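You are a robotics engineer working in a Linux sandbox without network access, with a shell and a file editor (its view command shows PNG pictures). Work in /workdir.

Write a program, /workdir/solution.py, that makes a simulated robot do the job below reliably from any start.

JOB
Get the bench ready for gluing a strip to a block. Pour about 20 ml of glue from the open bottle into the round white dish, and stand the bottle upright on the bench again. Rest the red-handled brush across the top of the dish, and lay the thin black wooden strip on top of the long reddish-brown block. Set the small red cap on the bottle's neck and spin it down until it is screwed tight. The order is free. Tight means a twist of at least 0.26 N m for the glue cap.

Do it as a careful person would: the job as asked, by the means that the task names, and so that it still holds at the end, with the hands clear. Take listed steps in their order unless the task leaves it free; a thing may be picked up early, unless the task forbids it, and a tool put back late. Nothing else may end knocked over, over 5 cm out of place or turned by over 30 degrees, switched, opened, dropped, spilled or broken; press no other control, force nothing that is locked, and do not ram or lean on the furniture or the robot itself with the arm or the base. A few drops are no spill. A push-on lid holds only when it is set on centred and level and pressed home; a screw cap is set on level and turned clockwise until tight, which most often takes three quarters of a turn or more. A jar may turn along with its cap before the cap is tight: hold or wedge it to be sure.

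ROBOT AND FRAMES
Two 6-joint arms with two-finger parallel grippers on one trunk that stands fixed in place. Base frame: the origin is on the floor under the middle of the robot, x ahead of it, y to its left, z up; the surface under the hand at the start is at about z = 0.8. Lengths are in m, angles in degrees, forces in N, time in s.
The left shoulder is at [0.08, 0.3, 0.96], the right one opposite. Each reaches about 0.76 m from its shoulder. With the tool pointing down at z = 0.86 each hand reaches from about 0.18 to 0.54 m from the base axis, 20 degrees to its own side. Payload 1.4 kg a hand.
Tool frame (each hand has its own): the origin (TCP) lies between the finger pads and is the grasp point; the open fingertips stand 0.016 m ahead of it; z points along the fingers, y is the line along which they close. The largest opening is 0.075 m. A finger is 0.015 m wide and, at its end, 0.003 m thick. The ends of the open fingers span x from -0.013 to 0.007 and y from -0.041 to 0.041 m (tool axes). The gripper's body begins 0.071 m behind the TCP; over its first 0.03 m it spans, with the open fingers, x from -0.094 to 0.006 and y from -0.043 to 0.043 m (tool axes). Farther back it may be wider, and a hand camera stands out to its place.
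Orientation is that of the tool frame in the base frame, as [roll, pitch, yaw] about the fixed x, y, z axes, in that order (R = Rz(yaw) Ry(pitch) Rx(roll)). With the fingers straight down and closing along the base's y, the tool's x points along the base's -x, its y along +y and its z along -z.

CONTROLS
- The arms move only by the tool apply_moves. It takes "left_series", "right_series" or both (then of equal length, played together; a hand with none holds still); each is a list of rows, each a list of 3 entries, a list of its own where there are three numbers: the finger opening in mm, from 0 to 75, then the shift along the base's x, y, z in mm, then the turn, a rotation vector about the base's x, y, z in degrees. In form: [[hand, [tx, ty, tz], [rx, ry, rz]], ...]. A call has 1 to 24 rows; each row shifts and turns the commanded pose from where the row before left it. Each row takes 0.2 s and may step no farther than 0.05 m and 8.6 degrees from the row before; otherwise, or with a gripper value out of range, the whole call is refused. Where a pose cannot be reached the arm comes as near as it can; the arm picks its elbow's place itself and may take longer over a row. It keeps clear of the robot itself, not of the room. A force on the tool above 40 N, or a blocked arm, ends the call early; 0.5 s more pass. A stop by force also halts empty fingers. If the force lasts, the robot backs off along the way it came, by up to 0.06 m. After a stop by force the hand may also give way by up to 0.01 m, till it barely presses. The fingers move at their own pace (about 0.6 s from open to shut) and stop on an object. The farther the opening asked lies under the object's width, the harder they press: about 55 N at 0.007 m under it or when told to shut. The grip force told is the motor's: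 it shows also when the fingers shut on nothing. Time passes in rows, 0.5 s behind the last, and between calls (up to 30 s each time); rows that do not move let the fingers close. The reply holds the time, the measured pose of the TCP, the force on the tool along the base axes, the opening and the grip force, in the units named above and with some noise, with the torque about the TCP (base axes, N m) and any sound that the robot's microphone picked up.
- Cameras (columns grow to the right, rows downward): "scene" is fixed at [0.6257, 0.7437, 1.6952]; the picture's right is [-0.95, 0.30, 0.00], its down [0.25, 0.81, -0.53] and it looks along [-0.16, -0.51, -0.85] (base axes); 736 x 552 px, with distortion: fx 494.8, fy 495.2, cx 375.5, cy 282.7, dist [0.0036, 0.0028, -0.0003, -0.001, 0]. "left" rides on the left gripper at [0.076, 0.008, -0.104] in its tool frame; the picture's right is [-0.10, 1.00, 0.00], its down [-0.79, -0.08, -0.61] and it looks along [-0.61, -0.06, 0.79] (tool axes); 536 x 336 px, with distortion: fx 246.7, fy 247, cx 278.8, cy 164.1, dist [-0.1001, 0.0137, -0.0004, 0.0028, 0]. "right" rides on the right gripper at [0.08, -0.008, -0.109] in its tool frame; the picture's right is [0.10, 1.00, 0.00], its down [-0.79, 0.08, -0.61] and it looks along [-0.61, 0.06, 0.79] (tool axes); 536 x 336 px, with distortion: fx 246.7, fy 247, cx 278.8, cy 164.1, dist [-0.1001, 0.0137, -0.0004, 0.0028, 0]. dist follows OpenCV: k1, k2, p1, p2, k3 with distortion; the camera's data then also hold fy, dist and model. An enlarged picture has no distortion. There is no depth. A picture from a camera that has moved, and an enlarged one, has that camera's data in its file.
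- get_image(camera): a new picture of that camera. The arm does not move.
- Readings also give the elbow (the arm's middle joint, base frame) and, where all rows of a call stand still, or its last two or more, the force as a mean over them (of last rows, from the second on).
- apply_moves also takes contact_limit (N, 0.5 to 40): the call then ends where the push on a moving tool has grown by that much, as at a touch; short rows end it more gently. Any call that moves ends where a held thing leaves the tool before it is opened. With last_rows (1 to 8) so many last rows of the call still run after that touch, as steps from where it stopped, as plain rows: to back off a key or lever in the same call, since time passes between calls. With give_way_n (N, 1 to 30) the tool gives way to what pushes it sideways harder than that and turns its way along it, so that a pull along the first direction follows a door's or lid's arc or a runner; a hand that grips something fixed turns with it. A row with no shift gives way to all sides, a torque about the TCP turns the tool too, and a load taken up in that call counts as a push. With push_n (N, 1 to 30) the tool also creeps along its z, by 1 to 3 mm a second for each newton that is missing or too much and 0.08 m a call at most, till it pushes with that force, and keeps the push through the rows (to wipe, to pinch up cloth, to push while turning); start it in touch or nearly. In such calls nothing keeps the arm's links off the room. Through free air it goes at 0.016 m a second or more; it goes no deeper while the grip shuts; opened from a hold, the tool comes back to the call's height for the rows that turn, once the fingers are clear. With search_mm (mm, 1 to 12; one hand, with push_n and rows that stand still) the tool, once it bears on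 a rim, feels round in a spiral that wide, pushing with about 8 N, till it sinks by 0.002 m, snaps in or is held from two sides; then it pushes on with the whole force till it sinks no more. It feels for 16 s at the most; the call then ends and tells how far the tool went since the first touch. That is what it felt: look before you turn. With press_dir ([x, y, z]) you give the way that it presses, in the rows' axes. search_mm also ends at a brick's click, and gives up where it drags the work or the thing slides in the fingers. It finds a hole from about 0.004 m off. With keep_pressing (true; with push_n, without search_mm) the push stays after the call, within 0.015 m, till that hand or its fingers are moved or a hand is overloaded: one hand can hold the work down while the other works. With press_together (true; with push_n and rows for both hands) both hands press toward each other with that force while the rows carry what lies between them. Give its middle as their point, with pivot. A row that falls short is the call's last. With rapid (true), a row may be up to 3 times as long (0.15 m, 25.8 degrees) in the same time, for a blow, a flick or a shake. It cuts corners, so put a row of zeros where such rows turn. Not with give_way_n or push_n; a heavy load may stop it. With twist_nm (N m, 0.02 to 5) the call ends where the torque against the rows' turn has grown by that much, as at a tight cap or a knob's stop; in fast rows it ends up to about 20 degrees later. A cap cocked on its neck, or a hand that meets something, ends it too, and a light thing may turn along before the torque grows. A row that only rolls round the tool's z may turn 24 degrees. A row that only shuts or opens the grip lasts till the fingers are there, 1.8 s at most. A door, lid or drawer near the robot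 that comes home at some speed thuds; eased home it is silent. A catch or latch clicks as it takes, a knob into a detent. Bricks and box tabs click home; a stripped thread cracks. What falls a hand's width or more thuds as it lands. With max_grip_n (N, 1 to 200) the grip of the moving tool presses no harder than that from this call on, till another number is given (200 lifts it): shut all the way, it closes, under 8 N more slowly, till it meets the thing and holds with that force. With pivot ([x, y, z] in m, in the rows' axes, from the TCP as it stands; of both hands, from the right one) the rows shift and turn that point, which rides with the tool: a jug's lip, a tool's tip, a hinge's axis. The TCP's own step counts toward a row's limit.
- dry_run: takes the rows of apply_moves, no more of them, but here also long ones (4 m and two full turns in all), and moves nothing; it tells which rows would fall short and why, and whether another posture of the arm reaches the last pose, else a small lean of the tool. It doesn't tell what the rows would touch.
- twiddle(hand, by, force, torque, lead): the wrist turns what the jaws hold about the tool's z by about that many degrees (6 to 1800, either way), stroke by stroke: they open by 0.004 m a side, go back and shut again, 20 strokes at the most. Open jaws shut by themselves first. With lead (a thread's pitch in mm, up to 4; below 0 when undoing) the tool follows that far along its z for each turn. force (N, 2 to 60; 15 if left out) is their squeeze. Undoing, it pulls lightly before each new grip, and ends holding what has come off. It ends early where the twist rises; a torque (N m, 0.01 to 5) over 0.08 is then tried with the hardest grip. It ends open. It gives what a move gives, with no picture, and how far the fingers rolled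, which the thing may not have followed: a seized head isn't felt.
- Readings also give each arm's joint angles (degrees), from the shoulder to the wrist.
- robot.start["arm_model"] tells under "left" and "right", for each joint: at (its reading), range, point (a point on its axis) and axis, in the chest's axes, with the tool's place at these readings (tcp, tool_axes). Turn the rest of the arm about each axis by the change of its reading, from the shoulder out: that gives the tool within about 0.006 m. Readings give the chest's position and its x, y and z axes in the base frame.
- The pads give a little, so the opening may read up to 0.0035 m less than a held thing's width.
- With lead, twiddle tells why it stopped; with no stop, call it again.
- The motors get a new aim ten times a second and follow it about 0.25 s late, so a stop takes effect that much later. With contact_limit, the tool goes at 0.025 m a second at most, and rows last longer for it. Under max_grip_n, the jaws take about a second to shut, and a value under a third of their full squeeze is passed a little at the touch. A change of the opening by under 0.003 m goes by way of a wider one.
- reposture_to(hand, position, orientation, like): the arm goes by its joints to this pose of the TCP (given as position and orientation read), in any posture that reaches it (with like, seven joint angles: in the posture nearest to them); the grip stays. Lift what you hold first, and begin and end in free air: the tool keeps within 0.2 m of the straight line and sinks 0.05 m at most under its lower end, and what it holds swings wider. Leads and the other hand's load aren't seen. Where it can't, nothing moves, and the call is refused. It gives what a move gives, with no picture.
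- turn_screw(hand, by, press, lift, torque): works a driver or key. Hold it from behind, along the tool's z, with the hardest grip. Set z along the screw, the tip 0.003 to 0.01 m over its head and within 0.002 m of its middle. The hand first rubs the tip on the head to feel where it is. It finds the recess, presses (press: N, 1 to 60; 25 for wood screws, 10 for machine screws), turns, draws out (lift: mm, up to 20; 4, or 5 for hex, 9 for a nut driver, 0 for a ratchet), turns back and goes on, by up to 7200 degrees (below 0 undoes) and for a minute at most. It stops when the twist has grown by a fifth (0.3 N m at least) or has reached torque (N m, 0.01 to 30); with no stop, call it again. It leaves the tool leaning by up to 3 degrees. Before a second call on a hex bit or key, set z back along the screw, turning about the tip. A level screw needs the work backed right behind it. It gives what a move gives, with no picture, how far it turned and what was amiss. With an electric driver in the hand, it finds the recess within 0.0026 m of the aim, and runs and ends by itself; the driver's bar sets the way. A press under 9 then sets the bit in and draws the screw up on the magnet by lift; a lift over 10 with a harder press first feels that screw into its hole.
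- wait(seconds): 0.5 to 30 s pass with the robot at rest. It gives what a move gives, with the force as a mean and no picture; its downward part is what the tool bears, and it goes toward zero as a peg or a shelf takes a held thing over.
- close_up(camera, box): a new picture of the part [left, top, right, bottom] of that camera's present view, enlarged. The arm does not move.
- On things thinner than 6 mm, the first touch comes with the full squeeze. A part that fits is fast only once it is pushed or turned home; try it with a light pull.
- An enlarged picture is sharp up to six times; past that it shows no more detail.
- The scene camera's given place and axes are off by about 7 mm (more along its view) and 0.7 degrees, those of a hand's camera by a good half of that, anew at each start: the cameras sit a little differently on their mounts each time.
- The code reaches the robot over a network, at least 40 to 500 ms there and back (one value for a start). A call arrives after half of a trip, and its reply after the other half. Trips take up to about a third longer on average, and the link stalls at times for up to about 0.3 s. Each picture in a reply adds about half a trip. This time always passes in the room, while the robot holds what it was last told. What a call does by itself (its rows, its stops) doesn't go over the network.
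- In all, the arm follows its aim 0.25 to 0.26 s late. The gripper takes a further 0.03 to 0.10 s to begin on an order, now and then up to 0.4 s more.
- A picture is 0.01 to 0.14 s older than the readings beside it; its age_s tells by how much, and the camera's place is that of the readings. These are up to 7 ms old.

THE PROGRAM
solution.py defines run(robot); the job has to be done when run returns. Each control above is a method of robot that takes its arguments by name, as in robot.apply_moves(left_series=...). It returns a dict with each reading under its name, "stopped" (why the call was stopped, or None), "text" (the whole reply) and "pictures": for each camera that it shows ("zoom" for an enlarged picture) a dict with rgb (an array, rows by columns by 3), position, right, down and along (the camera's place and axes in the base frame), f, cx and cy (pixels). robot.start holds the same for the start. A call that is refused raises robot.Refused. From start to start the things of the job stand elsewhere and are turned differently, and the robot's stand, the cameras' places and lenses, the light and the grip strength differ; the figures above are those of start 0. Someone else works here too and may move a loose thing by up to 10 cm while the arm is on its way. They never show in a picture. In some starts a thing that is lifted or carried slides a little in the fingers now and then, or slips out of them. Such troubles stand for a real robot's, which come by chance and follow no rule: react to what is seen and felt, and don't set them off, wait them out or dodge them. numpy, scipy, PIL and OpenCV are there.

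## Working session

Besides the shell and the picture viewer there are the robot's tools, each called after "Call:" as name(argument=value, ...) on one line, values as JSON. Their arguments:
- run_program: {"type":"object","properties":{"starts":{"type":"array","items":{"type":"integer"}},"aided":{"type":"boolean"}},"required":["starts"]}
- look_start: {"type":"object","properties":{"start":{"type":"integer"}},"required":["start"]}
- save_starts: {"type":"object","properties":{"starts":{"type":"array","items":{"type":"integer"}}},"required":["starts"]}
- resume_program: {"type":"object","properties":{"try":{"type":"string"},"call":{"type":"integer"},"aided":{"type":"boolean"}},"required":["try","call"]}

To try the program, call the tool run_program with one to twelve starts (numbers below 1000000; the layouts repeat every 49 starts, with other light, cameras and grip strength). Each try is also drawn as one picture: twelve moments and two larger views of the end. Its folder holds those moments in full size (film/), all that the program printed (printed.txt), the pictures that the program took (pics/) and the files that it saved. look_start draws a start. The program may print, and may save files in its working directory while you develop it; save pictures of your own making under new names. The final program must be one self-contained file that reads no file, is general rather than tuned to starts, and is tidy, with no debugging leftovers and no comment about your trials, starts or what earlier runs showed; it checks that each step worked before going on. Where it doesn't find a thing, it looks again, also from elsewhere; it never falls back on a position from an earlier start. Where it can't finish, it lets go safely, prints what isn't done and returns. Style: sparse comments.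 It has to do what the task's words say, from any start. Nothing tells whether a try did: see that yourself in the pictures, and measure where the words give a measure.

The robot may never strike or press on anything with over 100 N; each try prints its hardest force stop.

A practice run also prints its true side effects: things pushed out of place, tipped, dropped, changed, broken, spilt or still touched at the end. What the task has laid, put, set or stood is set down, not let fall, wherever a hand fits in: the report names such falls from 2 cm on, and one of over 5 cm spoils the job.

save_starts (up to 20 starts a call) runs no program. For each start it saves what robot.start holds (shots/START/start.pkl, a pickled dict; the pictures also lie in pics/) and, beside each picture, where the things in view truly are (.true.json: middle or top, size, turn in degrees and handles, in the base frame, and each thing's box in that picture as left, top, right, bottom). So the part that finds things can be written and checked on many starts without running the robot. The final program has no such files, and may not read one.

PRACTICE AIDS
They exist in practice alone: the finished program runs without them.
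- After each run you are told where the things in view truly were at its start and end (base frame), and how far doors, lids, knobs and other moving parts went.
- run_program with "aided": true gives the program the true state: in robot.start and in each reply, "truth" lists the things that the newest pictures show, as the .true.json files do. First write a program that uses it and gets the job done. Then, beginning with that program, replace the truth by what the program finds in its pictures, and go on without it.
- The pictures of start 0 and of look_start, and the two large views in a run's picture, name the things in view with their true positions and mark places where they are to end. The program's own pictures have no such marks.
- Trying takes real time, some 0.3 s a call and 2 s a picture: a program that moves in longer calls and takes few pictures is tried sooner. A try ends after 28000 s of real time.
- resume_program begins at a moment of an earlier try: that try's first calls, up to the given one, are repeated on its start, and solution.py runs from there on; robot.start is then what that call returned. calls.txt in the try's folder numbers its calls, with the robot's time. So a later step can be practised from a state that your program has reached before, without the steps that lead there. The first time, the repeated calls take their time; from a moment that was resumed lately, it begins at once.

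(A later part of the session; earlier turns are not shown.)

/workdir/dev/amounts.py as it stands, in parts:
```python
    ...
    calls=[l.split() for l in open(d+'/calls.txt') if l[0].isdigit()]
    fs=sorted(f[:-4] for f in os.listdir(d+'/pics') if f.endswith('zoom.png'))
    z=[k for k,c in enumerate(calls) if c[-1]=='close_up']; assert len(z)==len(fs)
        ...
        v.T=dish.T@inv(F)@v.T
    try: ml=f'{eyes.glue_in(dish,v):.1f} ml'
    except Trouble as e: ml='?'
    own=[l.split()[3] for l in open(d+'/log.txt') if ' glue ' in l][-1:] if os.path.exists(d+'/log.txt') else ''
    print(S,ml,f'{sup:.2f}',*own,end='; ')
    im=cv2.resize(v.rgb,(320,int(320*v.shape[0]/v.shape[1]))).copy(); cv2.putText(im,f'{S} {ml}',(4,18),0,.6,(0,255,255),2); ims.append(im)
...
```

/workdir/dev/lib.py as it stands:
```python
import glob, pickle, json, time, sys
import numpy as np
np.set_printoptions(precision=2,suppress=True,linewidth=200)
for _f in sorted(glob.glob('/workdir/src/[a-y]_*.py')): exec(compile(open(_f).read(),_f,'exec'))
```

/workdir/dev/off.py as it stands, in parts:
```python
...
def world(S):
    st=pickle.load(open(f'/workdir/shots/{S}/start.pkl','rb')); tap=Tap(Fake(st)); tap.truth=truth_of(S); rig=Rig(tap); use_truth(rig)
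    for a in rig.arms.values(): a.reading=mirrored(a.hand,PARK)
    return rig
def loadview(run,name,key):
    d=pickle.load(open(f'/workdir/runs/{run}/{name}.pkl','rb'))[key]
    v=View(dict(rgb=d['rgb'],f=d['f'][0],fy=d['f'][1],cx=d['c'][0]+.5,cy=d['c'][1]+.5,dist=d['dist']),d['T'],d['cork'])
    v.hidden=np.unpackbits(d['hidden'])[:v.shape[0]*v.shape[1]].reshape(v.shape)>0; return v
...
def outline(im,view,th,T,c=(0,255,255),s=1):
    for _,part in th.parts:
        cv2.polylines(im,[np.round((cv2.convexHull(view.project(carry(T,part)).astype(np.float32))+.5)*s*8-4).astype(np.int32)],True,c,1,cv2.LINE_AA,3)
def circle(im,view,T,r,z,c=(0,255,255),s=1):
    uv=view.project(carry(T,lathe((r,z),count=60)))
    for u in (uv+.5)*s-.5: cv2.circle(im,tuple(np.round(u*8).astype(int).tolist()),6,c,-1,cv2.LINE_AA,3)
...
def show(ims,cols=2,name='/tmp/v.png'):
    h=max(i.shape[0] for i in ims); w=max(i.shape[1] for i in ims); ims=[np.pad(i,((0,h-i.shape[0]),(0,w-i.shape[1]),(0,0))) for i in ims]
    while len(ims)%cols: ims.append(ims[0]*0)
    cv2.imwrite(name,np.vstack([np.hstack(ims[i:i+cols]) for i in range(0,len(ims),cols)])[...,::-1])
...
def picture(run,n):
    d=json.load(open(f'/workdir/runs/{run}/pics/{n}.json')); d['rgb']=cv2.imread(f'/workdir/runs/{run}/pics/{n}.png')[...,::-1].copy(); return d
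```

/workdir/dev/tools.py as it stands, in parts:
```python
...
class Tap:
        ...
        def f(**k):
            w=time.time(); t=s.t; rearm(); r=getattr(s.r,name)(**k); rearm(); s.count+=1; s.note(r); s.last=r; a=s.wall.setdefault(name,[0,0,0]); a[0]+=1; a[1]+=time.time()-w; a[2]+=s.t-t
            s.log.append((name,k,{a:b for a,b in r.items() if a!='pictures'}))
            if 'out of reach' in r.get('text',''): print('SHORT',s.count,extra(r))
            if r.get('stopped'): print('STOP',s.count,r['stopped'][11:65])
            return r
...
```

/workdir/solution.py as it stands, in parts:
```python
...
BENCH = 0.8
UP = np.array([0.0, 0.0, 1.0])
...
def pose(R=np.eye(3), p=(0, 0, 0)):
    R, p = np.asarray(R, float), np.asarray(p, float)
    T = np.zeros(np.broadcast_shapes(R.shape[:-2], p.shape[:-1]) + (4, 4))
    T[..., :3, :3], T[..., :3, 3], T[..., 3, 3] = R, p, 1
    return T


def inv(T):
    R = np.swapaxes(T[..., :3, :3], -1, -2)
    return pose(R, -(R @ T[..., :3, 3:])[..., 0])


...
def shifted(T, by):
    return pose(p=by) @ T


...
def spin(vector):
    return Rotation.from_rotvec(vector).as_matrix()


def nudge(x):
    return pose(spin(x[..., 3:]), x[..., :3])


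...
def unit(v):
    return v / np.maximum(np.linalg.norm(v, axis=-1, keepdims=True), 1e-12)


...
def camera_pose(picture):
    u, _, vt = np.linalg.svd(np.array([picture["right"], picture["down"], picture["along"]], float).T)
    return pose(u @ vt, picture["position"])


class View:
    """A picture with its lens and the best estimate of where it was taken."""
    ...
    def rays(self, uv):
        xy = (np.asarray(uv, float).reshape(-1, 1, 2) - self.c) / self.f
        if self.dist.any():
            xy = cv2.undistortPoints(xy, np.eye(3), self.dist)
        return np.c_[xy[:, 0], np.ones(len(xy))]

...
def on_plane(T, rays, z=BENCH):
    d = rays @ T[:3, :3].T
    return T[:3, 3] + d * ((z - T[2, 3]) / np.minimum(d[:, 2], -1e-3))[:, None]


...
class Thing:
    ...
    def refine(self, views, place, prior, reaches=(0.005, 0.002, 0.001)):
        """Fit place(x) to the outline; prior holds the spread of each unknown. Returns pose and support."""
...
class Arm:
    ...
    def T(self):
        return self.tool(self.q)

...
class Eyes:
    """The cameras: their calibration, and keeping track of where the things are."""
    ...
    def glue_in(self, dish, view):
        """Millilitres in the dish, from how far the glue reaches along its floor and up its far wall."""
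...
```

```bash
cd /workdir; grep -n "^class \|^def \|    def " solution.py; sed -n 110,175p runs/088_start30079/calls.txt
```

```text
19:class Trouble(Exception):
25:def turn(axis, angle):
36:def rx(angle):
40:def ry(angle):
44:def rz(angle):
48:def pose(R=np.eye(3), p=(0, 0, 0)):
55:def inv(T):
60:def carry(T, points):
64:def shifted(T, by):
68:def rotvec(R):
72:def spin(vector):
76:def nudge(x):
80:def gap(A, B):
87:def blend(A, B, t):
93:def standing(x, y, yaw=0.0, z=BENCH):
98:def heading(T):
102:def lean(T):
106:def unit(v):
110:def mesh(*axes):
114:def solve(misfit, spread, rounds=6):
125:def pointing(azimuth, tilt):
139:def arm_base(hand):
143:def links(hand, q):
156:def fk(hand, q):
160:def ik(hand, T):
177:def read_pose(reply, hand):
182:def read_joints(reply, hand):
192:def ramp(x, zero, one):
196:def sample(image, uv):
204:def fill(shape, polygons):
212:def grow(mask, pixels):
218:def camera_pose(picture):
223:class View:
226:    def __init__(self, picture, T, cork=None):
241:    def cork_tone(self):
246:    def colour(self, name):
252:    def contrast(self):
259:    def without(self, mask):
264:    def project(self, points):
276:    def rays(self, uv):
282:    def inside(self, uv, border=1):
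285:    def shows(self, uv, border=1):
289:    def depth(self, points):
292:    def scale(self, point):
296:    def frame(self, points):
304:def on_plane(T, rays, z=BENCH):
324:class BenchMap:
329:    def __init__(self):
333:    def flatten(self, view, reach):
352:        def mean(image, sigma):
357:    def add(self, view, reach=5.0):
364:    def match(self, view, search):
395:    def locate(self, view, search):
420:def box(x, y, z):
424:def gripper_parts(opening):
435:def gripper_spheres(opening, lens):
448:def link_spheres(hand, q):
459:def find_fingertips(views, expected):
485:def lathe(*rings, count=28):
490:def slab(outline, *layers):
497:def facing_up(x, y, z):
502:def facing_out(*rings, rise=0.0):
507:def sides(x, y, z):
513:def outward(view, T, points, tangents):
521:def summit(merit, height, steps):
530:class Thing:
533:    def __init__(self, name, size, symmetry, parts, probes, seed, ring=None, seat=None):
547:    def place(self):
551:    def level(self):
556:    def known(self):
559:    def distance(self, points, T=None):
571:    def silhouette(self, view, T=None):
577:    def score(self, view, poses, ground=None):
579:        def probe(points, normals, image, cull=True):
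600:    def edges(self, view, T, reach):
648:    def refine(self, views, place, prior, reaches=(0.005, 0.002, 0.001)):
660:            def misfit(x):
673:    def fit_flat(self, views, start, reaches=(0.007, 0.004, 0.002, 0.001), spread=0.02):
677:    def bare(self, view, T):
686:    def find(self, view, low, high, z, ground):
724:def make_things():
769:def mirrored(hand, q):
773:def joint_path(a, b):
777:def pace(hand, path, speed):
790:class Arm:
793:    def __init__(self, hand, start):
803:    def update(self, reply):
809:    def follow(self):
814:    def q(self):
818:    def T(self):
821:    def tool(self, q):
824:    def drift_to(self, T):
828:    def posture(self, T):
831:    def slack(self, q):
835:    def parked(self, q):
838:    def line(self, A, B):
842:    def levelled(self, q):
851:    def friction(self, q):
855:    def row(self, T):
861:    def rows(self, postures):
871:    def learn(self, wanted):
875:    def lose_aim(self):
879:    def still(self, count):
882:    def spheres(self, q=None, opening=None):
889:class Rig:
892:    def __init__(self, robot):
899:    def other(self, arm):
902:    def call(self, name, **arguments):
908:    def move(self, series, **options):
913:    def play(self, paths, speed=1.0, rest=0, touching=False):
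932:    def slide(self, arm, T, speed=0.6, rest=0, touching=False):
938:    def settle(self, arm, T, within=0.0015, tries=5):
945:    def fingers(self, arm, opening, **options):
950:    def clearance(self, arm, q, opening=None, load=None, ignore=(), partner=True):
984:    def passable(self, arm, path, margin):
1000:    def routes(self, arm, goal):
1027:    def travel(self, arm, goal, speed=1.0, rest=1):
1036:    def park(self, arm):
1041:    def anchor(self, arm):
1054:class Eyes:
1057:    def __init__(self, rig):
1064:    def mask(self, view, own=None, alone=False):
1085:    def scene(self, box=None):
1093:    def look(self, arm):
1109:    def steer_by(self, arm, thing, within):
1119:    def zoom(self, arm, view, points):
1125:    def around(self, thing, reach=130):
1129:    def tiles(self):
1145:    def calibrate(self, shots):
1157:        def errors_of(x, k):
1163:        def cameras(x):
1169:        def misfit(x):
1190:    def survey(self):
1231:    def outline_bench(self, views):
1249:    def screened(self, view, thing=None):
1259:    def ground(self, view, support=None):
1267:    def seek(self, thing, views, within=None):
1283:    def search(self, thing, views, low, high):
1307:    def confirm(self, thing, views):
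1316:    def review(self, views, focus=None):
1340:    def vantages(self, arm, point, distances, steepness):
1356:    def hunt(self, thing):
1380:    def glue_in(self, dish, view):
1401:    def in_hand(self, arm, view, guess):
1408:        def fit(start, reaches):
1434:def grips(thing):
1452:def off_middle(grip):
1456:def turns(thing, step=15):
1461:def drawn_back(T, distance):
1465:def pushed(thing, along, push):
1475:class Hands:
1478:    def __init__(self, rig, eyes):
1482:    def risk(self, arm, tools, thing, support=None, alone=False, opening=None):
1496:    def room(self, thing, poses, support=None):
1502:    def spots(self, thing):
1512:    def plan(self, thing, finish, rolls=None):
1518:        def tables(poses, step):
1526:        def choice(costs):
1550:    def fetch(self, thing, finish, rolls=None):
1566:    def rake(self, thing):
1607:    def clear_of(self, arm, T, way, distance):
1617:    def overhang(self, thing):
1624:    def grasp(self, arm, thing, grip):
1658:    def examine(self, arm, focus=None):
1669:    def check_grip(self, arm):
1674:    def lift(self, arm):
1680:    def landing(self, arm, poses, costs, support):
1694:    def bring(self, arm, goals, support=None):
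1714:    def put(self, arm, goals, support=None):
1720:    def lower(self, arm, T):
1731:    def release(self, arm, opening=None):
1743:    def lay(self, thing, support, goals):
1753:    def let_go(self, arm):
1783:def attempt(action, *arguments):
1793:class Job:
1794:    def __init__(self, rig, eyes):
1799:    def strip_goals(self):
1805:    def brush_goals(self):
1812:    def lay_strip(self):
1815:    def rest_brush(self):
1818:    def tipped(self, azimuth, roll, short, tilt):
1824:    def pourings(self, arm, hold, short, first, step):
1842:    def in_sight(self, arm, hold, postures, lenses):
1855:    def plan_pour(self, arm, hold):
1874:    def aim_bottle(self):
1902:    def tip(self, arm, way, tilt, speed=0.4):
1906:    def pour(self):
1913:        def measure():
1941:    def setting_costs(self, bottles):
1948:    def tightening_costs(self, bottles):
1958:    def stations(self):
1970:    def station_bottle(self):
1989:    def set_cap(self):
1995:        def at(height):
2017:    def hold_and_grip(self):
2038:    def tighten(self):
2043:        def swing(start, end, press):
2070:    def rests_on(self, thing, support, *within):
2077:    def undone(self):
2089:    def clear_hands(self):
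2097:    def find_all(self):
2103:    def look_over(self):
2107:    def work(self):
2130:def run(robot):
110 164.2 s apply_moves
111 164.3 s close_up
112 165.7 s apply_moves
113 165.8 s close_up
114 167.1 s apply_moves
115 167.2 s close_up
116 168.5 s apply_moves
117 168.6 s close_up
118 169.7 s apply_moves
119 169.8 s close_up
120 170.9 s apply_moves
121 171.1 s close_up
122 172.2 s apply_moves
123 172.3 s close_up
124 173.4 s apply_moves
125 173.5 s close_up
126 174.6 s apply_moves
127 174.7 s close_up
128 176.8 s apply_moves
129 179.0 s wait
130 179.1 s close_up
131 181.4 s apply_moves
132 184.6 s apply_moves
133 187.9 s apply_moves
134 192.7 s apply_moves
135 197.1 s apply_moves
136 197.2 s get_image
137 199.2 s apply_moves
138 200.9 s apply_moves
139 201.7 s apply_moves
140 202.9 s apply_moves
141 205.6 s apply_moves
142 205.7 s get_image
143 207.6 s apply_moves
144 212.2 s apply_moves
145 212.3 s get_image
146 214.7 s apply_moves
147 214.8 s get_image
148 216.8 s apply_moves
149 216.9 s get_image
150 218.7 s apply_moves
151 220.9 s apply_moves
152 221.0 s get_image
153 223.2 s apply_moves
154 223.3 s get_image
155 228.9 s apply_moves
156 229.0 s get_image
157 231.2 s apply_moves
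158 231.3 s get_image
159 233.0 s apply_moves
160 234.2 s apply_moves
161 235.2 s apply_moves
162 236.3 s apply_moves
163 237.3 s apply_moves
164 238.3 s apply_moves
165 239.3 s apply_moves
166 240.6 s apply_moves
167 242.0 s apply_moves
168 243.6 s apply_moves
169 243.7 s get_image
170 245.3 s apply_moves
171 246.5 s apply_moves
172 247.5 s apply_moves
173 248.8 s apply_moves
174 250.0 s apply_moves
175 251.2 s apply_moves
```

```bash
cd /workdir; sed -n 1783,2135p solution.py
```

```text
def attempt(action, *arguments):
    """Run an action; if it fails, say why and return False."""
    try:
        action(*arguments)
    except Exception as trouble:
        print(f"{action.__name__} failed: {trouble}")
        return False
    return True


class Job:
    def __init__(self, rig, eyes):
        self.rig, self.eyes, self.hands = rig, eyes, Hands(rig, eyes)
        self.bottle, self.dish, self.block, self.brush, self.cap, self.strip, _ = rig.things.values()
        self.poured, self.tight = 0.0, False

    def strip_goals(self):
        along, angle, pitch = mesh([0, -0.02, 0.02, -0.04, 0.04], np.arange(-90, 90, 9) * DEG,
                                   np.array([0, -10, 10]) * DEG)
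        poses = self.block.T @ standing(along, 0, angle, self.block.size[2] + 0.044 * abs(pitch)) @ pose(ry(pitch))
        return poses, 6 * abs(along) + 1.5 * abs(angle) + 1.5 * (abs(angle) > 20 * DEG) + 8 * abs(pitch)

    def brush_goals(self):
        angle, along, pitch = mesh(np.arange(0, 360, 8) * DEG, [0, -0.008, 0.008], np.array([0, -11, 11]) * DEG)
        poses = self.dish.T @ standing(0 * angle, 0, angle, 0.033 + 0.035 * abs(pitch)) @ pose(ry(pitch))
        poses = poses @ standing(along, 0, 0, 0)
        crowded = ramp(self.hands.room(self.brush, poses, self.dish), 0.03, 0.008)
        return poses, crowded + 40 * abs(along) + 8 * abs(pitch)

    def lay_strip(self):
        self.hands.lay(self.strip, self.block, self.strip_goals)

    def rest_brush(self):
        self.hands.lay(self.brush, self.dish, self.brush_goals)

    def tipped(self, azimuth, roll, short, tilt):
        """The bottle tilted toward an azimuth, with its lip over the dish."""
        R = rz(azimuth) @ ry(tilt)
        lip = self.dish.place - [short, 0, 0] + np.multiply.outer(0.074 + 0.06 * np.maximum(85 * DEG - tilt, 0), UP)
        return pose(R @ rz(roll), lip - R @ [0.011, 0, 0.114])

    def pourings(self, arm, hold, short, first, step):
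        """The ways an arm can tip the bottle, their postures and their costs, the best first."""
        angles = np.arange(0, 2 * np.pi - 0.01, step)
        ways = np.stack(mesh(angles, angles, [short], [first]), 1)
        q = arm.posture(self.tipped(ways[:, :1], ways[:, 1:2], short, np.r_[first, TILTS]) @ inv(hold))
        smooth = (arm.slack(q).min(1) > 3 * DEG) & (abs(np.diff(q, axis=1)).max((1, 2)) < 35 * DEG)
        ways, q = ways[smooth], q[smooth]
        if not len(q):
            return ways, q, np.zeros(0)
        floor, room = (a.reshape(len(q), -1).min(1) for a in self.rig.clearance(
            arm, q.reshape(-1, 6), 0.053, (self.bottle, hold), partner=mirrored(self.rig.other(arm).hand, PARK)))
        cost = ramp(arm.slack(q).min(1), 16 * DEG, 2 * DEG) ** 2
        cost += ramp(room, 0.02, 0.004) ** 2 + ramp(floor, 0.025, 0.007) ** 2
        if arm.held:
            cost += 2 * ramp(abs(q[:, 0, 5] - arm.q[5]), 80 * DEG, 130 * DEG)
        order = [k for k in np.argsort(cost) if floor[k] > 0.008 and room[k] > 0.005]
        return ways[order], q[order], cost[order]

    def in_sight(self, arm, hold, postures, lenses):
        """For each lens, the share of the dish's far wall that the pouring arm never covers."""
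        centres, radii = arm.spheres(postures, 0.053)
        bottle = carry(arm.tool(postures) @ hold, box([0], [0], [20, 45, 70, 100]))
        centres = np.concatenate([centres, bottle], 1).reshape(-1, 3)
        radii = np.tile(np.r_[radii, 0.027, 0.027, 0.027, 0.014], len(postures)) + 0.008
        away = self.dish.place - lenses
        angle = np.arctan2(away[:, 1], away[:, 0])[:, None] + np.linspace(-1.2, 1.2, 5)
        wall = self.dish.place + np.stack([0.03 * np.cos(angle), 0.03 * np.sin(angle), 0.02 + 0 * angle], -1)
        rays, offsets = unit(lenses[:, None] - wall), centres - wall[:, :, None]
        along = np.maximum(np.einsum("lwi,lwci->lwc", rays, offsets), 0)
        return ((offsets ** 2).sum(-1) - along ** 2 > radii ** 2).all(-1).mean(1)

    def plan_pour(self, arm, hold):
        """The cost, the way to tip the bottle, the wrist's roll, and the posture in which the other hand watches."""
        watcher, best = self.rig.other(arm), (np.inf, None, 0, None)
        for penalty, short, first, step, distances in POURING:
            stands, strain = self.eyes.vantages(watcher, self.dish.place + 0.02 * UP, distances, (42, 52, 62))
            stands, strain = stands[np.argsort(strain)[:240]], np.sort(strain)[:240]
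            lenses = (watcher.tool(stands) @ watcher.mount)[:, :3, 3]
            away = lenses - self.dish.place
            strain += 2 * np.linalg.norm(away, axis=1) + 2 * abs(unit(away)[:, 2] - 0.77)
            for way, q, cost in list(zip(*self.pourings(arm, hold, short, first, step)))[:50]:
                if cost + penalty + strain.min(initial=np.inf) < best[0] - 0.1:
                    room = np.min([self.rig.clearance(watcher, stands, partner=posture)[1] for posture in q[::2]], 0)
                    costs = cost + penalty + strain + np.where(room > 0.02, ramp(room, 0.05, 0.02), np.inf)
                    costs += 4 * (1 - self.in_sight(arm, hold, q[2:], lenses))
                    best = min(best, (costs.min(), way, q[0, 5], stands[np.argmin(costs)]), key=lambda one: one[0])
            if best[0] < 2.5:
                break
        return best

    def aim_bottle(self):
        """Bring the tilted bottle and the other hand's camera to the dish; returns the arm and the way to tip."""
        rig, eyes, hands, dish = self.rig, self.eyes, self.hands, self.dish
        eyes.hunt(dish)
        finish = np.full((2, len(grips(self.bottle))), np.inf)
        finish[:, 0], _, rolls, _ = zip(*(self.plan_pour(arm, inv(grips(self.bottle)[0])) for arm in hands.arms))
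        arm = hands.fetch(self.bottle, finish, rolls)
        watcher = rig.other(arm)
        for _ in range(3):
            hands.check_grip(arm)
            planned = dish.T
            cost, way, _, stand = self.plan_pour(arm, arm.hold)
            if cost == np.inf:
                raise Trouble("no way to pour with the dish in sight")
            goal = self.tipped(*way) @ inv(arm.hold)
            rig.travel(arm, goal, 0.45, rest=2)
            hands.check_grip(arm)
            rig.settle(arm, goal, 0.007, 4)
            if gap(arm.T, goal)[0] > 0.012:
                raise Trouble("the bottle does not get to its place over the dish")
            rig.travel(watcher, stand, rest=2)
            if eyes.review([eyes.look(watcher)], dish) and gap(planned, dish.T)[0] < 0.012:
                return arm, way
            rig.park(watcher)
            if dish.lost:
                break
        raise Trouble("the dish is not under the bottle")

    def tip(self, arm, way, tilt, speed=0.4):
        path = arm.posture(self.tipped(*way[:3], np.linspace(lean(self.bottle.T), tilt, 12)) @ inv(arm.hold))
        self.rig.play({arm: path}, speed, rest=1)

    def pour(self):
        """Tip the bottle by small steps while the glue is seen to rise, then stand it where it can be capped."""
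        rig, eyes, hands = self.rig, self.eyes, self.hands
        arm, way = self.aim_bottle()
        watcher = rig.other(arm)
        view = eyes.look(watcher)

        def measure():
            close = eyes.zoom(watcher, view, carry(self.dish.T, lathe((40, 0), (40, 35))))
            self.poured = eyes.glue_in(self.dish, close)
            return self.poured

        try:
            tilt = 76 * DEG
            for _ in range(4):
                if measure() > ENOUGH:
                    break
                self.tip(arm, way, 66 * DEG)
                hands.check_grip(arm)
                gain = 0
                while self.poured + 0.4 * gain < WANTED - AFTERFLOW and tilt < 115 * DEG:
                    step = np.clip((WANTED - 2 - self.poured - gain) / 11, 0.3 * (gain < 1),
                                   2.2 if self.poured < 0.2 else 1.0)
                    tilt, before = tilt + step * DEG, self.poured
                    self.tip(arm, way, tilt)
                    gain = max(measure() - before, 0)
                self.tip(arm, way, 68 * DEG, 0.8)
                rig.call("wait", seconds=1.5)
                tilt -= 0.5 * DEG
        finally:
            self.tip(arm, way, way[3], 0.7)
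        rig.park(watcher)
        stations = self.stations()
        hands.put(arm, lambda: stations)

    def setting_costs(self, bottles):
        """For each bottle, arm and grip, what it costs to set the cap on its neck."""
        tools = bottles[:, None, None] @ turns(self.bottle)[:, None] @ shifted(grips(self.cap), 0.11 * UP)
        costs = np.stack([self.hands.risk(arm, tools, self.cap, self.bottle).min(1) for arm in self.hands.arms], 1)
        tilts = np.array(HANDLING["cap"][3])
        return costs + np.where(tilts < 0, np.inf, (abs(tilts - 20) / 35) ** 2)

    def tightening_costs(self, bottles):
        """For each bottle, holding arm and side to hold it from, what it costs to screw the cap down."""
        bottles, costs = bottles[:, None] @ turns(self.bottle, 10), []
        for holder in self.hands.arms:
            holding = self.hands.risk(holder, bottles @ grips(self.bottle)[0], self.bottle, self.cap, alone=True)
            turning = self.hands.risk(self.rig.other(holder), bottles @ shifted(WRENCH, self.bottle.seat * UP),
                                      self.cap, self.bottle, alone=True)
            costs.append(holding + np.max([np.roll(turning, k, 1) for k in range(-3, 4)], 0))
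        return np.stack(costs, 1)

    def stations(self):
        """Places to stand the bottle for capping, with their costs."""
        spots = self.hands.spots(self.bottle)
        costs = self.tightening_costs(spots).min((1, 2))
        spots, costs = spots[costs < np.inf], costs[costs < np.inf]
        if not len(spots):
            raise Trouble("no place where both hands reach the bottle")
        costs += 0.5 * ramp(self.hands.room(self.bottle, spots), 0.06, 0.02)
        costs += 0.5 * ramp(self.dish.distance(spots[:, :3, 3]), 0.11, 0.05)
        costs += self.setting_costs(spots).min((1, 2)) + np.linalg.norm(spots[:, :3, 3] - self.bottle.place, axis=1)
        return spots, costs

    def station_bottle(self):
        """See that the bottle stands where it can be capped."""
        for _ in range(3):
            self.eyes.hunt(self.bottle)
            here = self.tightening_costs(self.bottle.T[None]).min()
            if self.cap.support is None:
                here += self.setting_costs(self.bottle.T[None]).min()
            if here < 1.2:
                return
            stations = self.stations()
            if here < stations[1].min() + 0.3:
                return
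            if self.cap.support:
                self.cap.T = None
            self.hands.lay(self.bottle, None, lambda: stations)
            if self.cap.support:
                self.cap.T = shifted(self.bottle.T, self.bottle.seat * UP)
        raise Trouble("the bottle does not stay where both hands reach it")

    def set_cap(self):
        rig, hands, bottle, cap = self.rig, self.hands, self.bottle, self.cap
        self.station_bottle()
        arm = hands.fetch(cap, self.setting_costs(bottle.T[None])[0])
        R = hands.bring(arm, lambda: (shifted(bottle.T, bottle.size * UP)[None], np.zeros(1)), bottle)[:3, :3]

        def at(height):
            return pose(R, bottle.place + bottle.size * UP + aside + height * UP) @ inv(arm.hold)

        for k in range(18):
            radius, angle = 0.0007 * (k % 6) ** 0.5, 2.4 * (k - 1)
            aside = rz(heading(arm.T)) @ [0.0004 + radius * np.cos(angle), 0.7 * radius * np.sin(angle), 0]
            rig.slide(arm, at(0.01), 0.2, rest=2)
            before = bottle.place
            hands.examine(arm, bottle)
            if bottle.lost or np.linalg.norm(bottle.place - before) > 0.01:
                raise Trouble("the bottle is not under the cap")
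            rig.slide(arm, at(0.005), 0.12, rest=1)
            rig.settle(arm, at(0.0015), 0.0006, 6)
            for height in np.arange(-0.002, -0.025, -0.0035):
                rig.slide(arm, at(height), 0.12, rest=1, touching=True)
                if arm.T[2, 3] > at(height + 0.004)[2, 3]:
                    break
            if arm.T[2, 3] < at(-0.012)[2, 3]:
                cap.support = bottle
                return hands.release(arm)
        raise Trouble("the cap does not go onto the neck")

    def hold_and_grip(self):
        rig, hands, bottle, cap = self.rig, self.hands, self.bottle, self.cap
        self.station_bottle()
        costs = self.tightening_costs(bottle.T[None])[0]
        k, turned = np.unravel_index(np.argmin(costs), costs.shape)
        holder, side = hands.arms[k], turns(bottle, 10)[turned]
        turner = rig.other(holder)
        rig.park(turner)
        if not hands.grasp(holder, bottle, side @ grips(bottle)[0]):
            raise Trouble("the bottle has moved")
        cap.T = shifted(bottle.T, bottle.seat * UP) @ side
        start = cap.T @ pose(rz(STROKE / 2)) @ WRENCH
        rig.fingers(turner, 0.05)
        rig.travel(turner, drawn_back(start, 0.055), rest=2)
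        for back in (0.03, 0):
            if not self.eyes.steer_by(turner, cap, 0.018):
                cap.lost = True
                raise Trouble("the cap is not on the bottle")
            rig.slide(turner, drawn_back(start, back), 0.3, rest=2)
        return holder, turner

    def tighten(self):
        """Hold the bottle with one hand and turn the cap with the other, stroke by stroke."""
        rig, cap = self.rig, self.cap
        holder, turner = self.hold_and_grip()

        def swing(start, end, press):
            return turner.posture(shifted(cap.T, -press * UP) @ pose(rz(np.linspace(start, end, 16))) @ WRENCH)

        idle, twist = None, 0
        for _ in range(12):
            rig.settle(turner, cap.T @ pose(rz(STROKE / 2)) @ WRENCH, 0.001, 2)
            rig.fingers(turner, 0, max_grip_n=40)
            if abs(turner.width - cap.size[0]) > 0.005:
                raise Trouble("the fingers did not close on the cap")
            angle = STROKE / 2
            while angle > -STROKE / 2 and twist < TIGHT:
                start, angle = angle, angle - (4 if twist > 0.1 else 15.1) * DEG
                rig.play({turner: swing(start, angle, 0.003)}, 0.4, rest=2, touching=True)
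                felt = (turner.moment[2] - holder.moment[2]) / 2
                idle = np.clip(felt, -0.1, 0.15) if idle is None else idle
                twist = felt - idle
            rig.fingers(turner, 0.05)
            self.tight = twist >= TIGHT
            if self.tight:
                break
            rig.play({turner: swing(angle, STROKE / 2, 0)}, 0.8, rest=2)
            self.eyes.steer_by(turner, cap, 0.008)
        rig.slide(turner, self.hands.clear_of(turner, turner.T, -turner.T[:3, 2], 0.06), 0.4)
        self.hands.release(holder)
        if not self.tight:
            raise Trouble("the cap turns without getting tight")

    def rests_on(self, thing, support, *within):
        """Whether a thing was last seen on its support, their middles that near along the longer one's axes."""
        if not (thing.known and support.known and thing.support is support):
            return False
        longer, shorter = sorted((thing, support), key=lambda one: -one.size[0])
        return (abs(carry(inv(longer.T), shorter.place)[0, :2]) < within).all()

    def undone(self):
        """The steps still to do, in their order."""
        capped = self.cap.support is self.bottle
        self.tight &= capped or not self.cap.known
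        steps = [("the strip is not on the block", self.lay_strip, self.rests_on(self.strip, self.block, 0.06, 0.015)),
                 ("the glue is not poured", self.pour, self.poured > ENOUGH - 0.5),
                 ("the cap is not on the bottle", self.set_cap, capped or self.tight),
                 ("the cap is not tight", self.tighten, self.tight),
                 ("the brush is not across the dish", self.rest_brush,
                  self.rests_on(self.brush, self.dish, 0.022, 0.016))]
        return [(lack, step) for lack, step, done in steps if not done]

    def clear_hands(self):
        """Let go of everything and park, the hands that carry nothing first; False if one stays full."""
        for arm in sorted(self.hands.arms, key=lambda arm: bool(arm.held)):
            for _ in range(3):
                if attempt(self.hands.let_go, arm):
                    break
        return not any(arm.held for arm in self.hands.arms)

    def find_all(self):
        """Look again for the job's things that have gone missing."""
        for thing in (self.bottle, self.dish, self.block, self.brush, self.cap, self.strip):
            if thing.T is not None and not attempt(self.eyes.hunt, thing):
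                thing.T = thing.support = None

    def look_over(self):
        self.clear_hands()
        self.eyes.review(self.eyes.tiles())

    def work(self):
        """Do the steps until a last look finds nothing left that can be done; returns what is lacking."""
        tries, looked = {}, False
        while True:
            self.find_all()
            steps = [step for _, step in self.undone()]
            if self.set_cap in steps:
                steps = [step for step in steps if step != self.tighten]
            if self.cap.support or self.brush.support:
                steps = [step for step in steps if step != self.pour]
            steps = [step for step in steps if tries.get(step, 0) < TRIES]
            if not steps and looked:
                return [lack for lack, _ in self.undone()]
            looked = not steps
            if looked:
                attempt(self.look_over)
                continue
            self.hands.whim = 0.4 * tries.get(steps[0], 0)
            tries[steps[0]] = tries.get(steps[0], 0) + 1
            if not attempt(steps[0]) and not self.clear_hands():
                return [lack for lack, _ in self.undone()] + ["a hand is not empty"]


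def run(robot):
    rig = Rig(robot)
    eyes = Eyes(rig)
    lacks = Job(rig, eyes).work() if attempt(eyes.survey) else ["the whole job, as the bench could not be surveyed"]
    for lack in lacks:
        print("NOT DONE:", lack)
```

```bash
cd /workdir/dev; grep -n "WANTED\|ENOUGH\|AFTERFLOW" ../solution.py | head -3; cat > seq.py <<'E'
from off import *
import os
run=sys.argv[1]; d='/workdir/runs/'+run; S=int(run.split('start')[1])
calls=[l.split() for l in open(d+'/calls.txt') if l[0].isdigit()]
fs=sorted(f[:-4] for f in os.listdir(d+'/pics') if f.endswith('zoom.png'))
z=[k for k,c in enumerate(calls) if c[-1]=='close_up']
last=[k for k in z if calls[k-1][-1]=='wait' and calls[k-2][-1]=='apply_moves' and calls[k-3][-1]=='close_up'][-1]
i=z.index(last); ims=[]
for j in range(i-int(sys.argv[2]),i+1):
    p=picture(run,fs[j]); v=View(p,camera_pose(p))
    rig=world(S%49); eyes=Eyes(rig); dish=rig.things['dish']
    for t in rig.things.values():
        if t is not dish: t.T=None
    c=on_plane(v.T,v.rays(np.array([[v.shape[1]/2,v.shape[0]/2]])),BENCH+.0175)[0]
    a,b=unit(c-v.T[:3,3]),unit(dish.place+.0175*UP-v.T[:3,3]); v.T=pose(spin(np.cross(a,b))@v.T[:3,:3],v.T[:3,3])
    for reaches in ((0.006,0.003,0.002),(0.002,0.001,0.001)):
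        mid=shifted(dish.T,.0175*UP)
        F,sup=dish.refine([v],lambda x: mid@nudge(x)@pose(p=-.0175*UP),[.03,.03,.03,.15,.15,.001],reaches)
        v.T=dish.T@inv(F)@v.T
    try: ml=f'{eyes.glue_in(dish,v):.1f} ml'
    except Trouble as e: ml='?'
    print(fs[j],calls[z[j]][1],ml,f'{sup:.2f}',np.round(v.T[:3,3]-dish.place,3))
    im=v.rgb.copy()
    if j==i:
        full=im.copy(); 
        for r,h in((.029,.007),(.0295,.015),(.0298,.018)): circle(full,v,dish.T,r*1000,h*1000)
        outline(full,v,dish,dish.T,(255,0,0)); cv2.imwrite('/tmp/w.png',cv2.resize(full,None,fx=2,fy=2)[...,::-1])
    im=cv2.resize(im,(320,int(320*v.shape[0]/v.shape[1]))).copy(); cv2.putText(im,f'{j} {ml}',(4,18),0,.6,(0,255,255),2); ims.append(im)
show(ims,4)
E
python seq.py 088_start30079 15
```

```text
1776:WANTED, ENOUGH, AFTERFLOW = 20, 17, 1.7
1921:                if measure() > ENOUGH:
1926:                while self.poured + 0.4 * gain < WANTED - AFTERFLOW and tilt < 115 * DEG:
006_zoom 4.8 ? 0.00 [-0.25  0.74  0.7 ]
119_zoom 152.7 0.0 ml 0.99 [-0.14 -0.15  0.33]
124_zoom 158.6 0.0 ml 0.99 [-0.14 -0.15  0.33]
126_zoom 160.1 0.0 ml 0.99 [-0.14 -0.15  0.33]
128_zoom 161.5 0.0 ml 0.99 [-0.14 -0.15  0.33]
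130_zoom 162.9 0.0 ml 1.00 [-0.14 -0.15  0.33]
132_zoom 164.3 1.1 ml 0.98 [-0.14 -0.15  0.33]
134_zoom 165.8 3.6 ml 0.98 [-0.14 -0.15  0.33]
137_zoom 167.2 5.4 ml 0.95 [-0.14 -0.15  0.33]
139_zoom 168.6 8.7 ml 0.95 [-0.14 -0.15  0.33]
141_zoom 169.8 10.5 ml 0.95 [-0.14 -0.15  0.33]
143_zoom 171.1 10.9 ml 0.95 [-0.14 -0.15  0.33]
145_zoom 172.3 11.1 ml 0.96 [-0.14 -0.15  0.33]
147_zoom 173.5 11.5 ml 0.96 [-0.14 -0.15  0.33]
149_zoom 174.7 11.9 ml 0.95 [-0.14 -0.15  0.33]
153_zoom 179.1 12.5 ml 0.99 [-0.14 -0.15  0.33]
```

View /tmp/v.png

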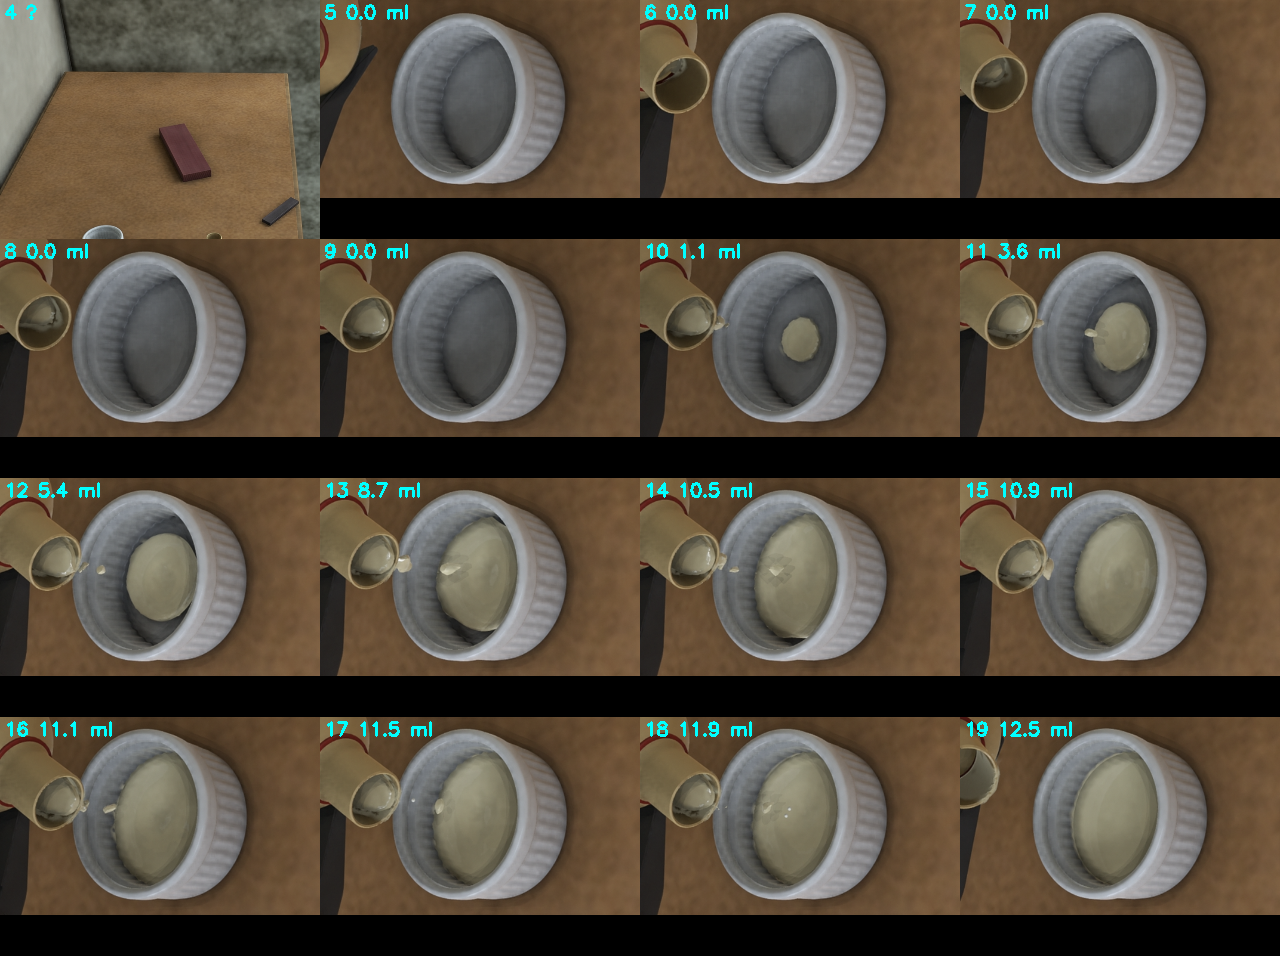

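View /tmp/w.png

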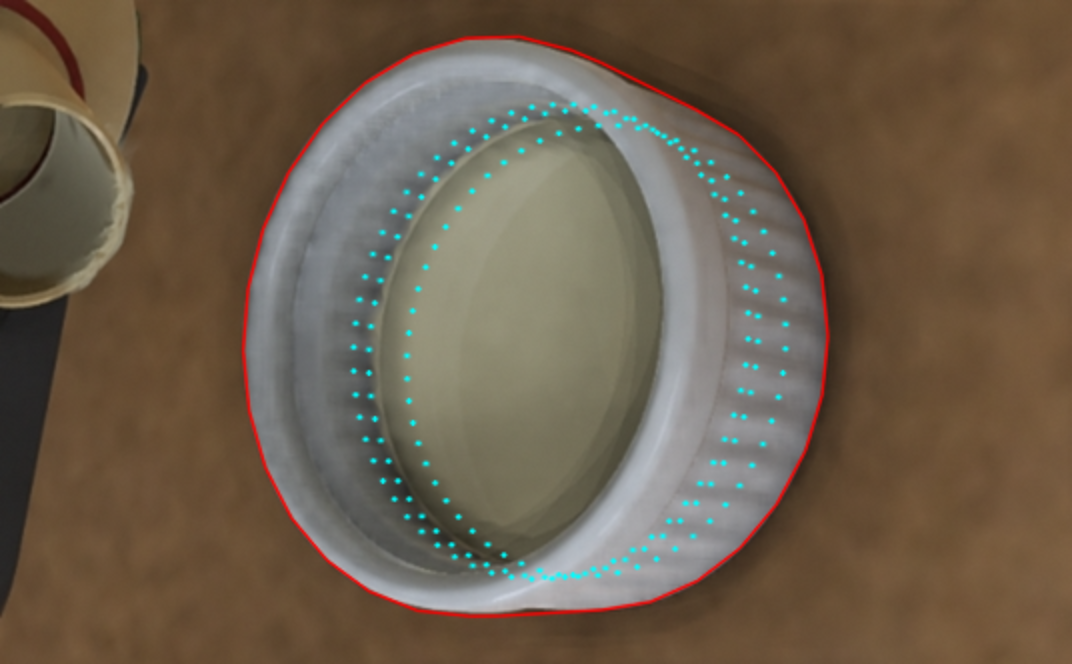

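```bash
cd /workdir/dev; ls -t | head -40; cat build.sh; grep -l -i "empty\|spill\|dump" x*.py
```

```text
seq.py
final_v4.py
x25.py
x27.py
x24.py
final_v3.py
t25.py
tools.py
x26.py
t24.py
t23.py
x23.py
amounts.py
final_v2.py
a_tmp2.py
x22.py
a_tmp.py
final_v1.py
ed.py
wrapl.py
src_bak1
sv.py
x20.py
t22.py
x21.py
xc.py
t21.py
ev.sh
gl.sh
t20.py
t19.py
pk.py
cs.sh
x19.py
x18.py
lg.sh
x17.py
x16.py
x15.py
t18.py
#!/bin/bash
# build.sh [experiment]: solution.py = src parts (+ dev tools + experiment)
cd /workdir
if [ -z "$1" ]; then cat src/[a-z]_*.py > solution.py; else cat src/[a-y]_*.py dev/tools.py dev/xc.py dev/$1.py > solution.py; fi
python -m py_compile solution.py
x5.py
```

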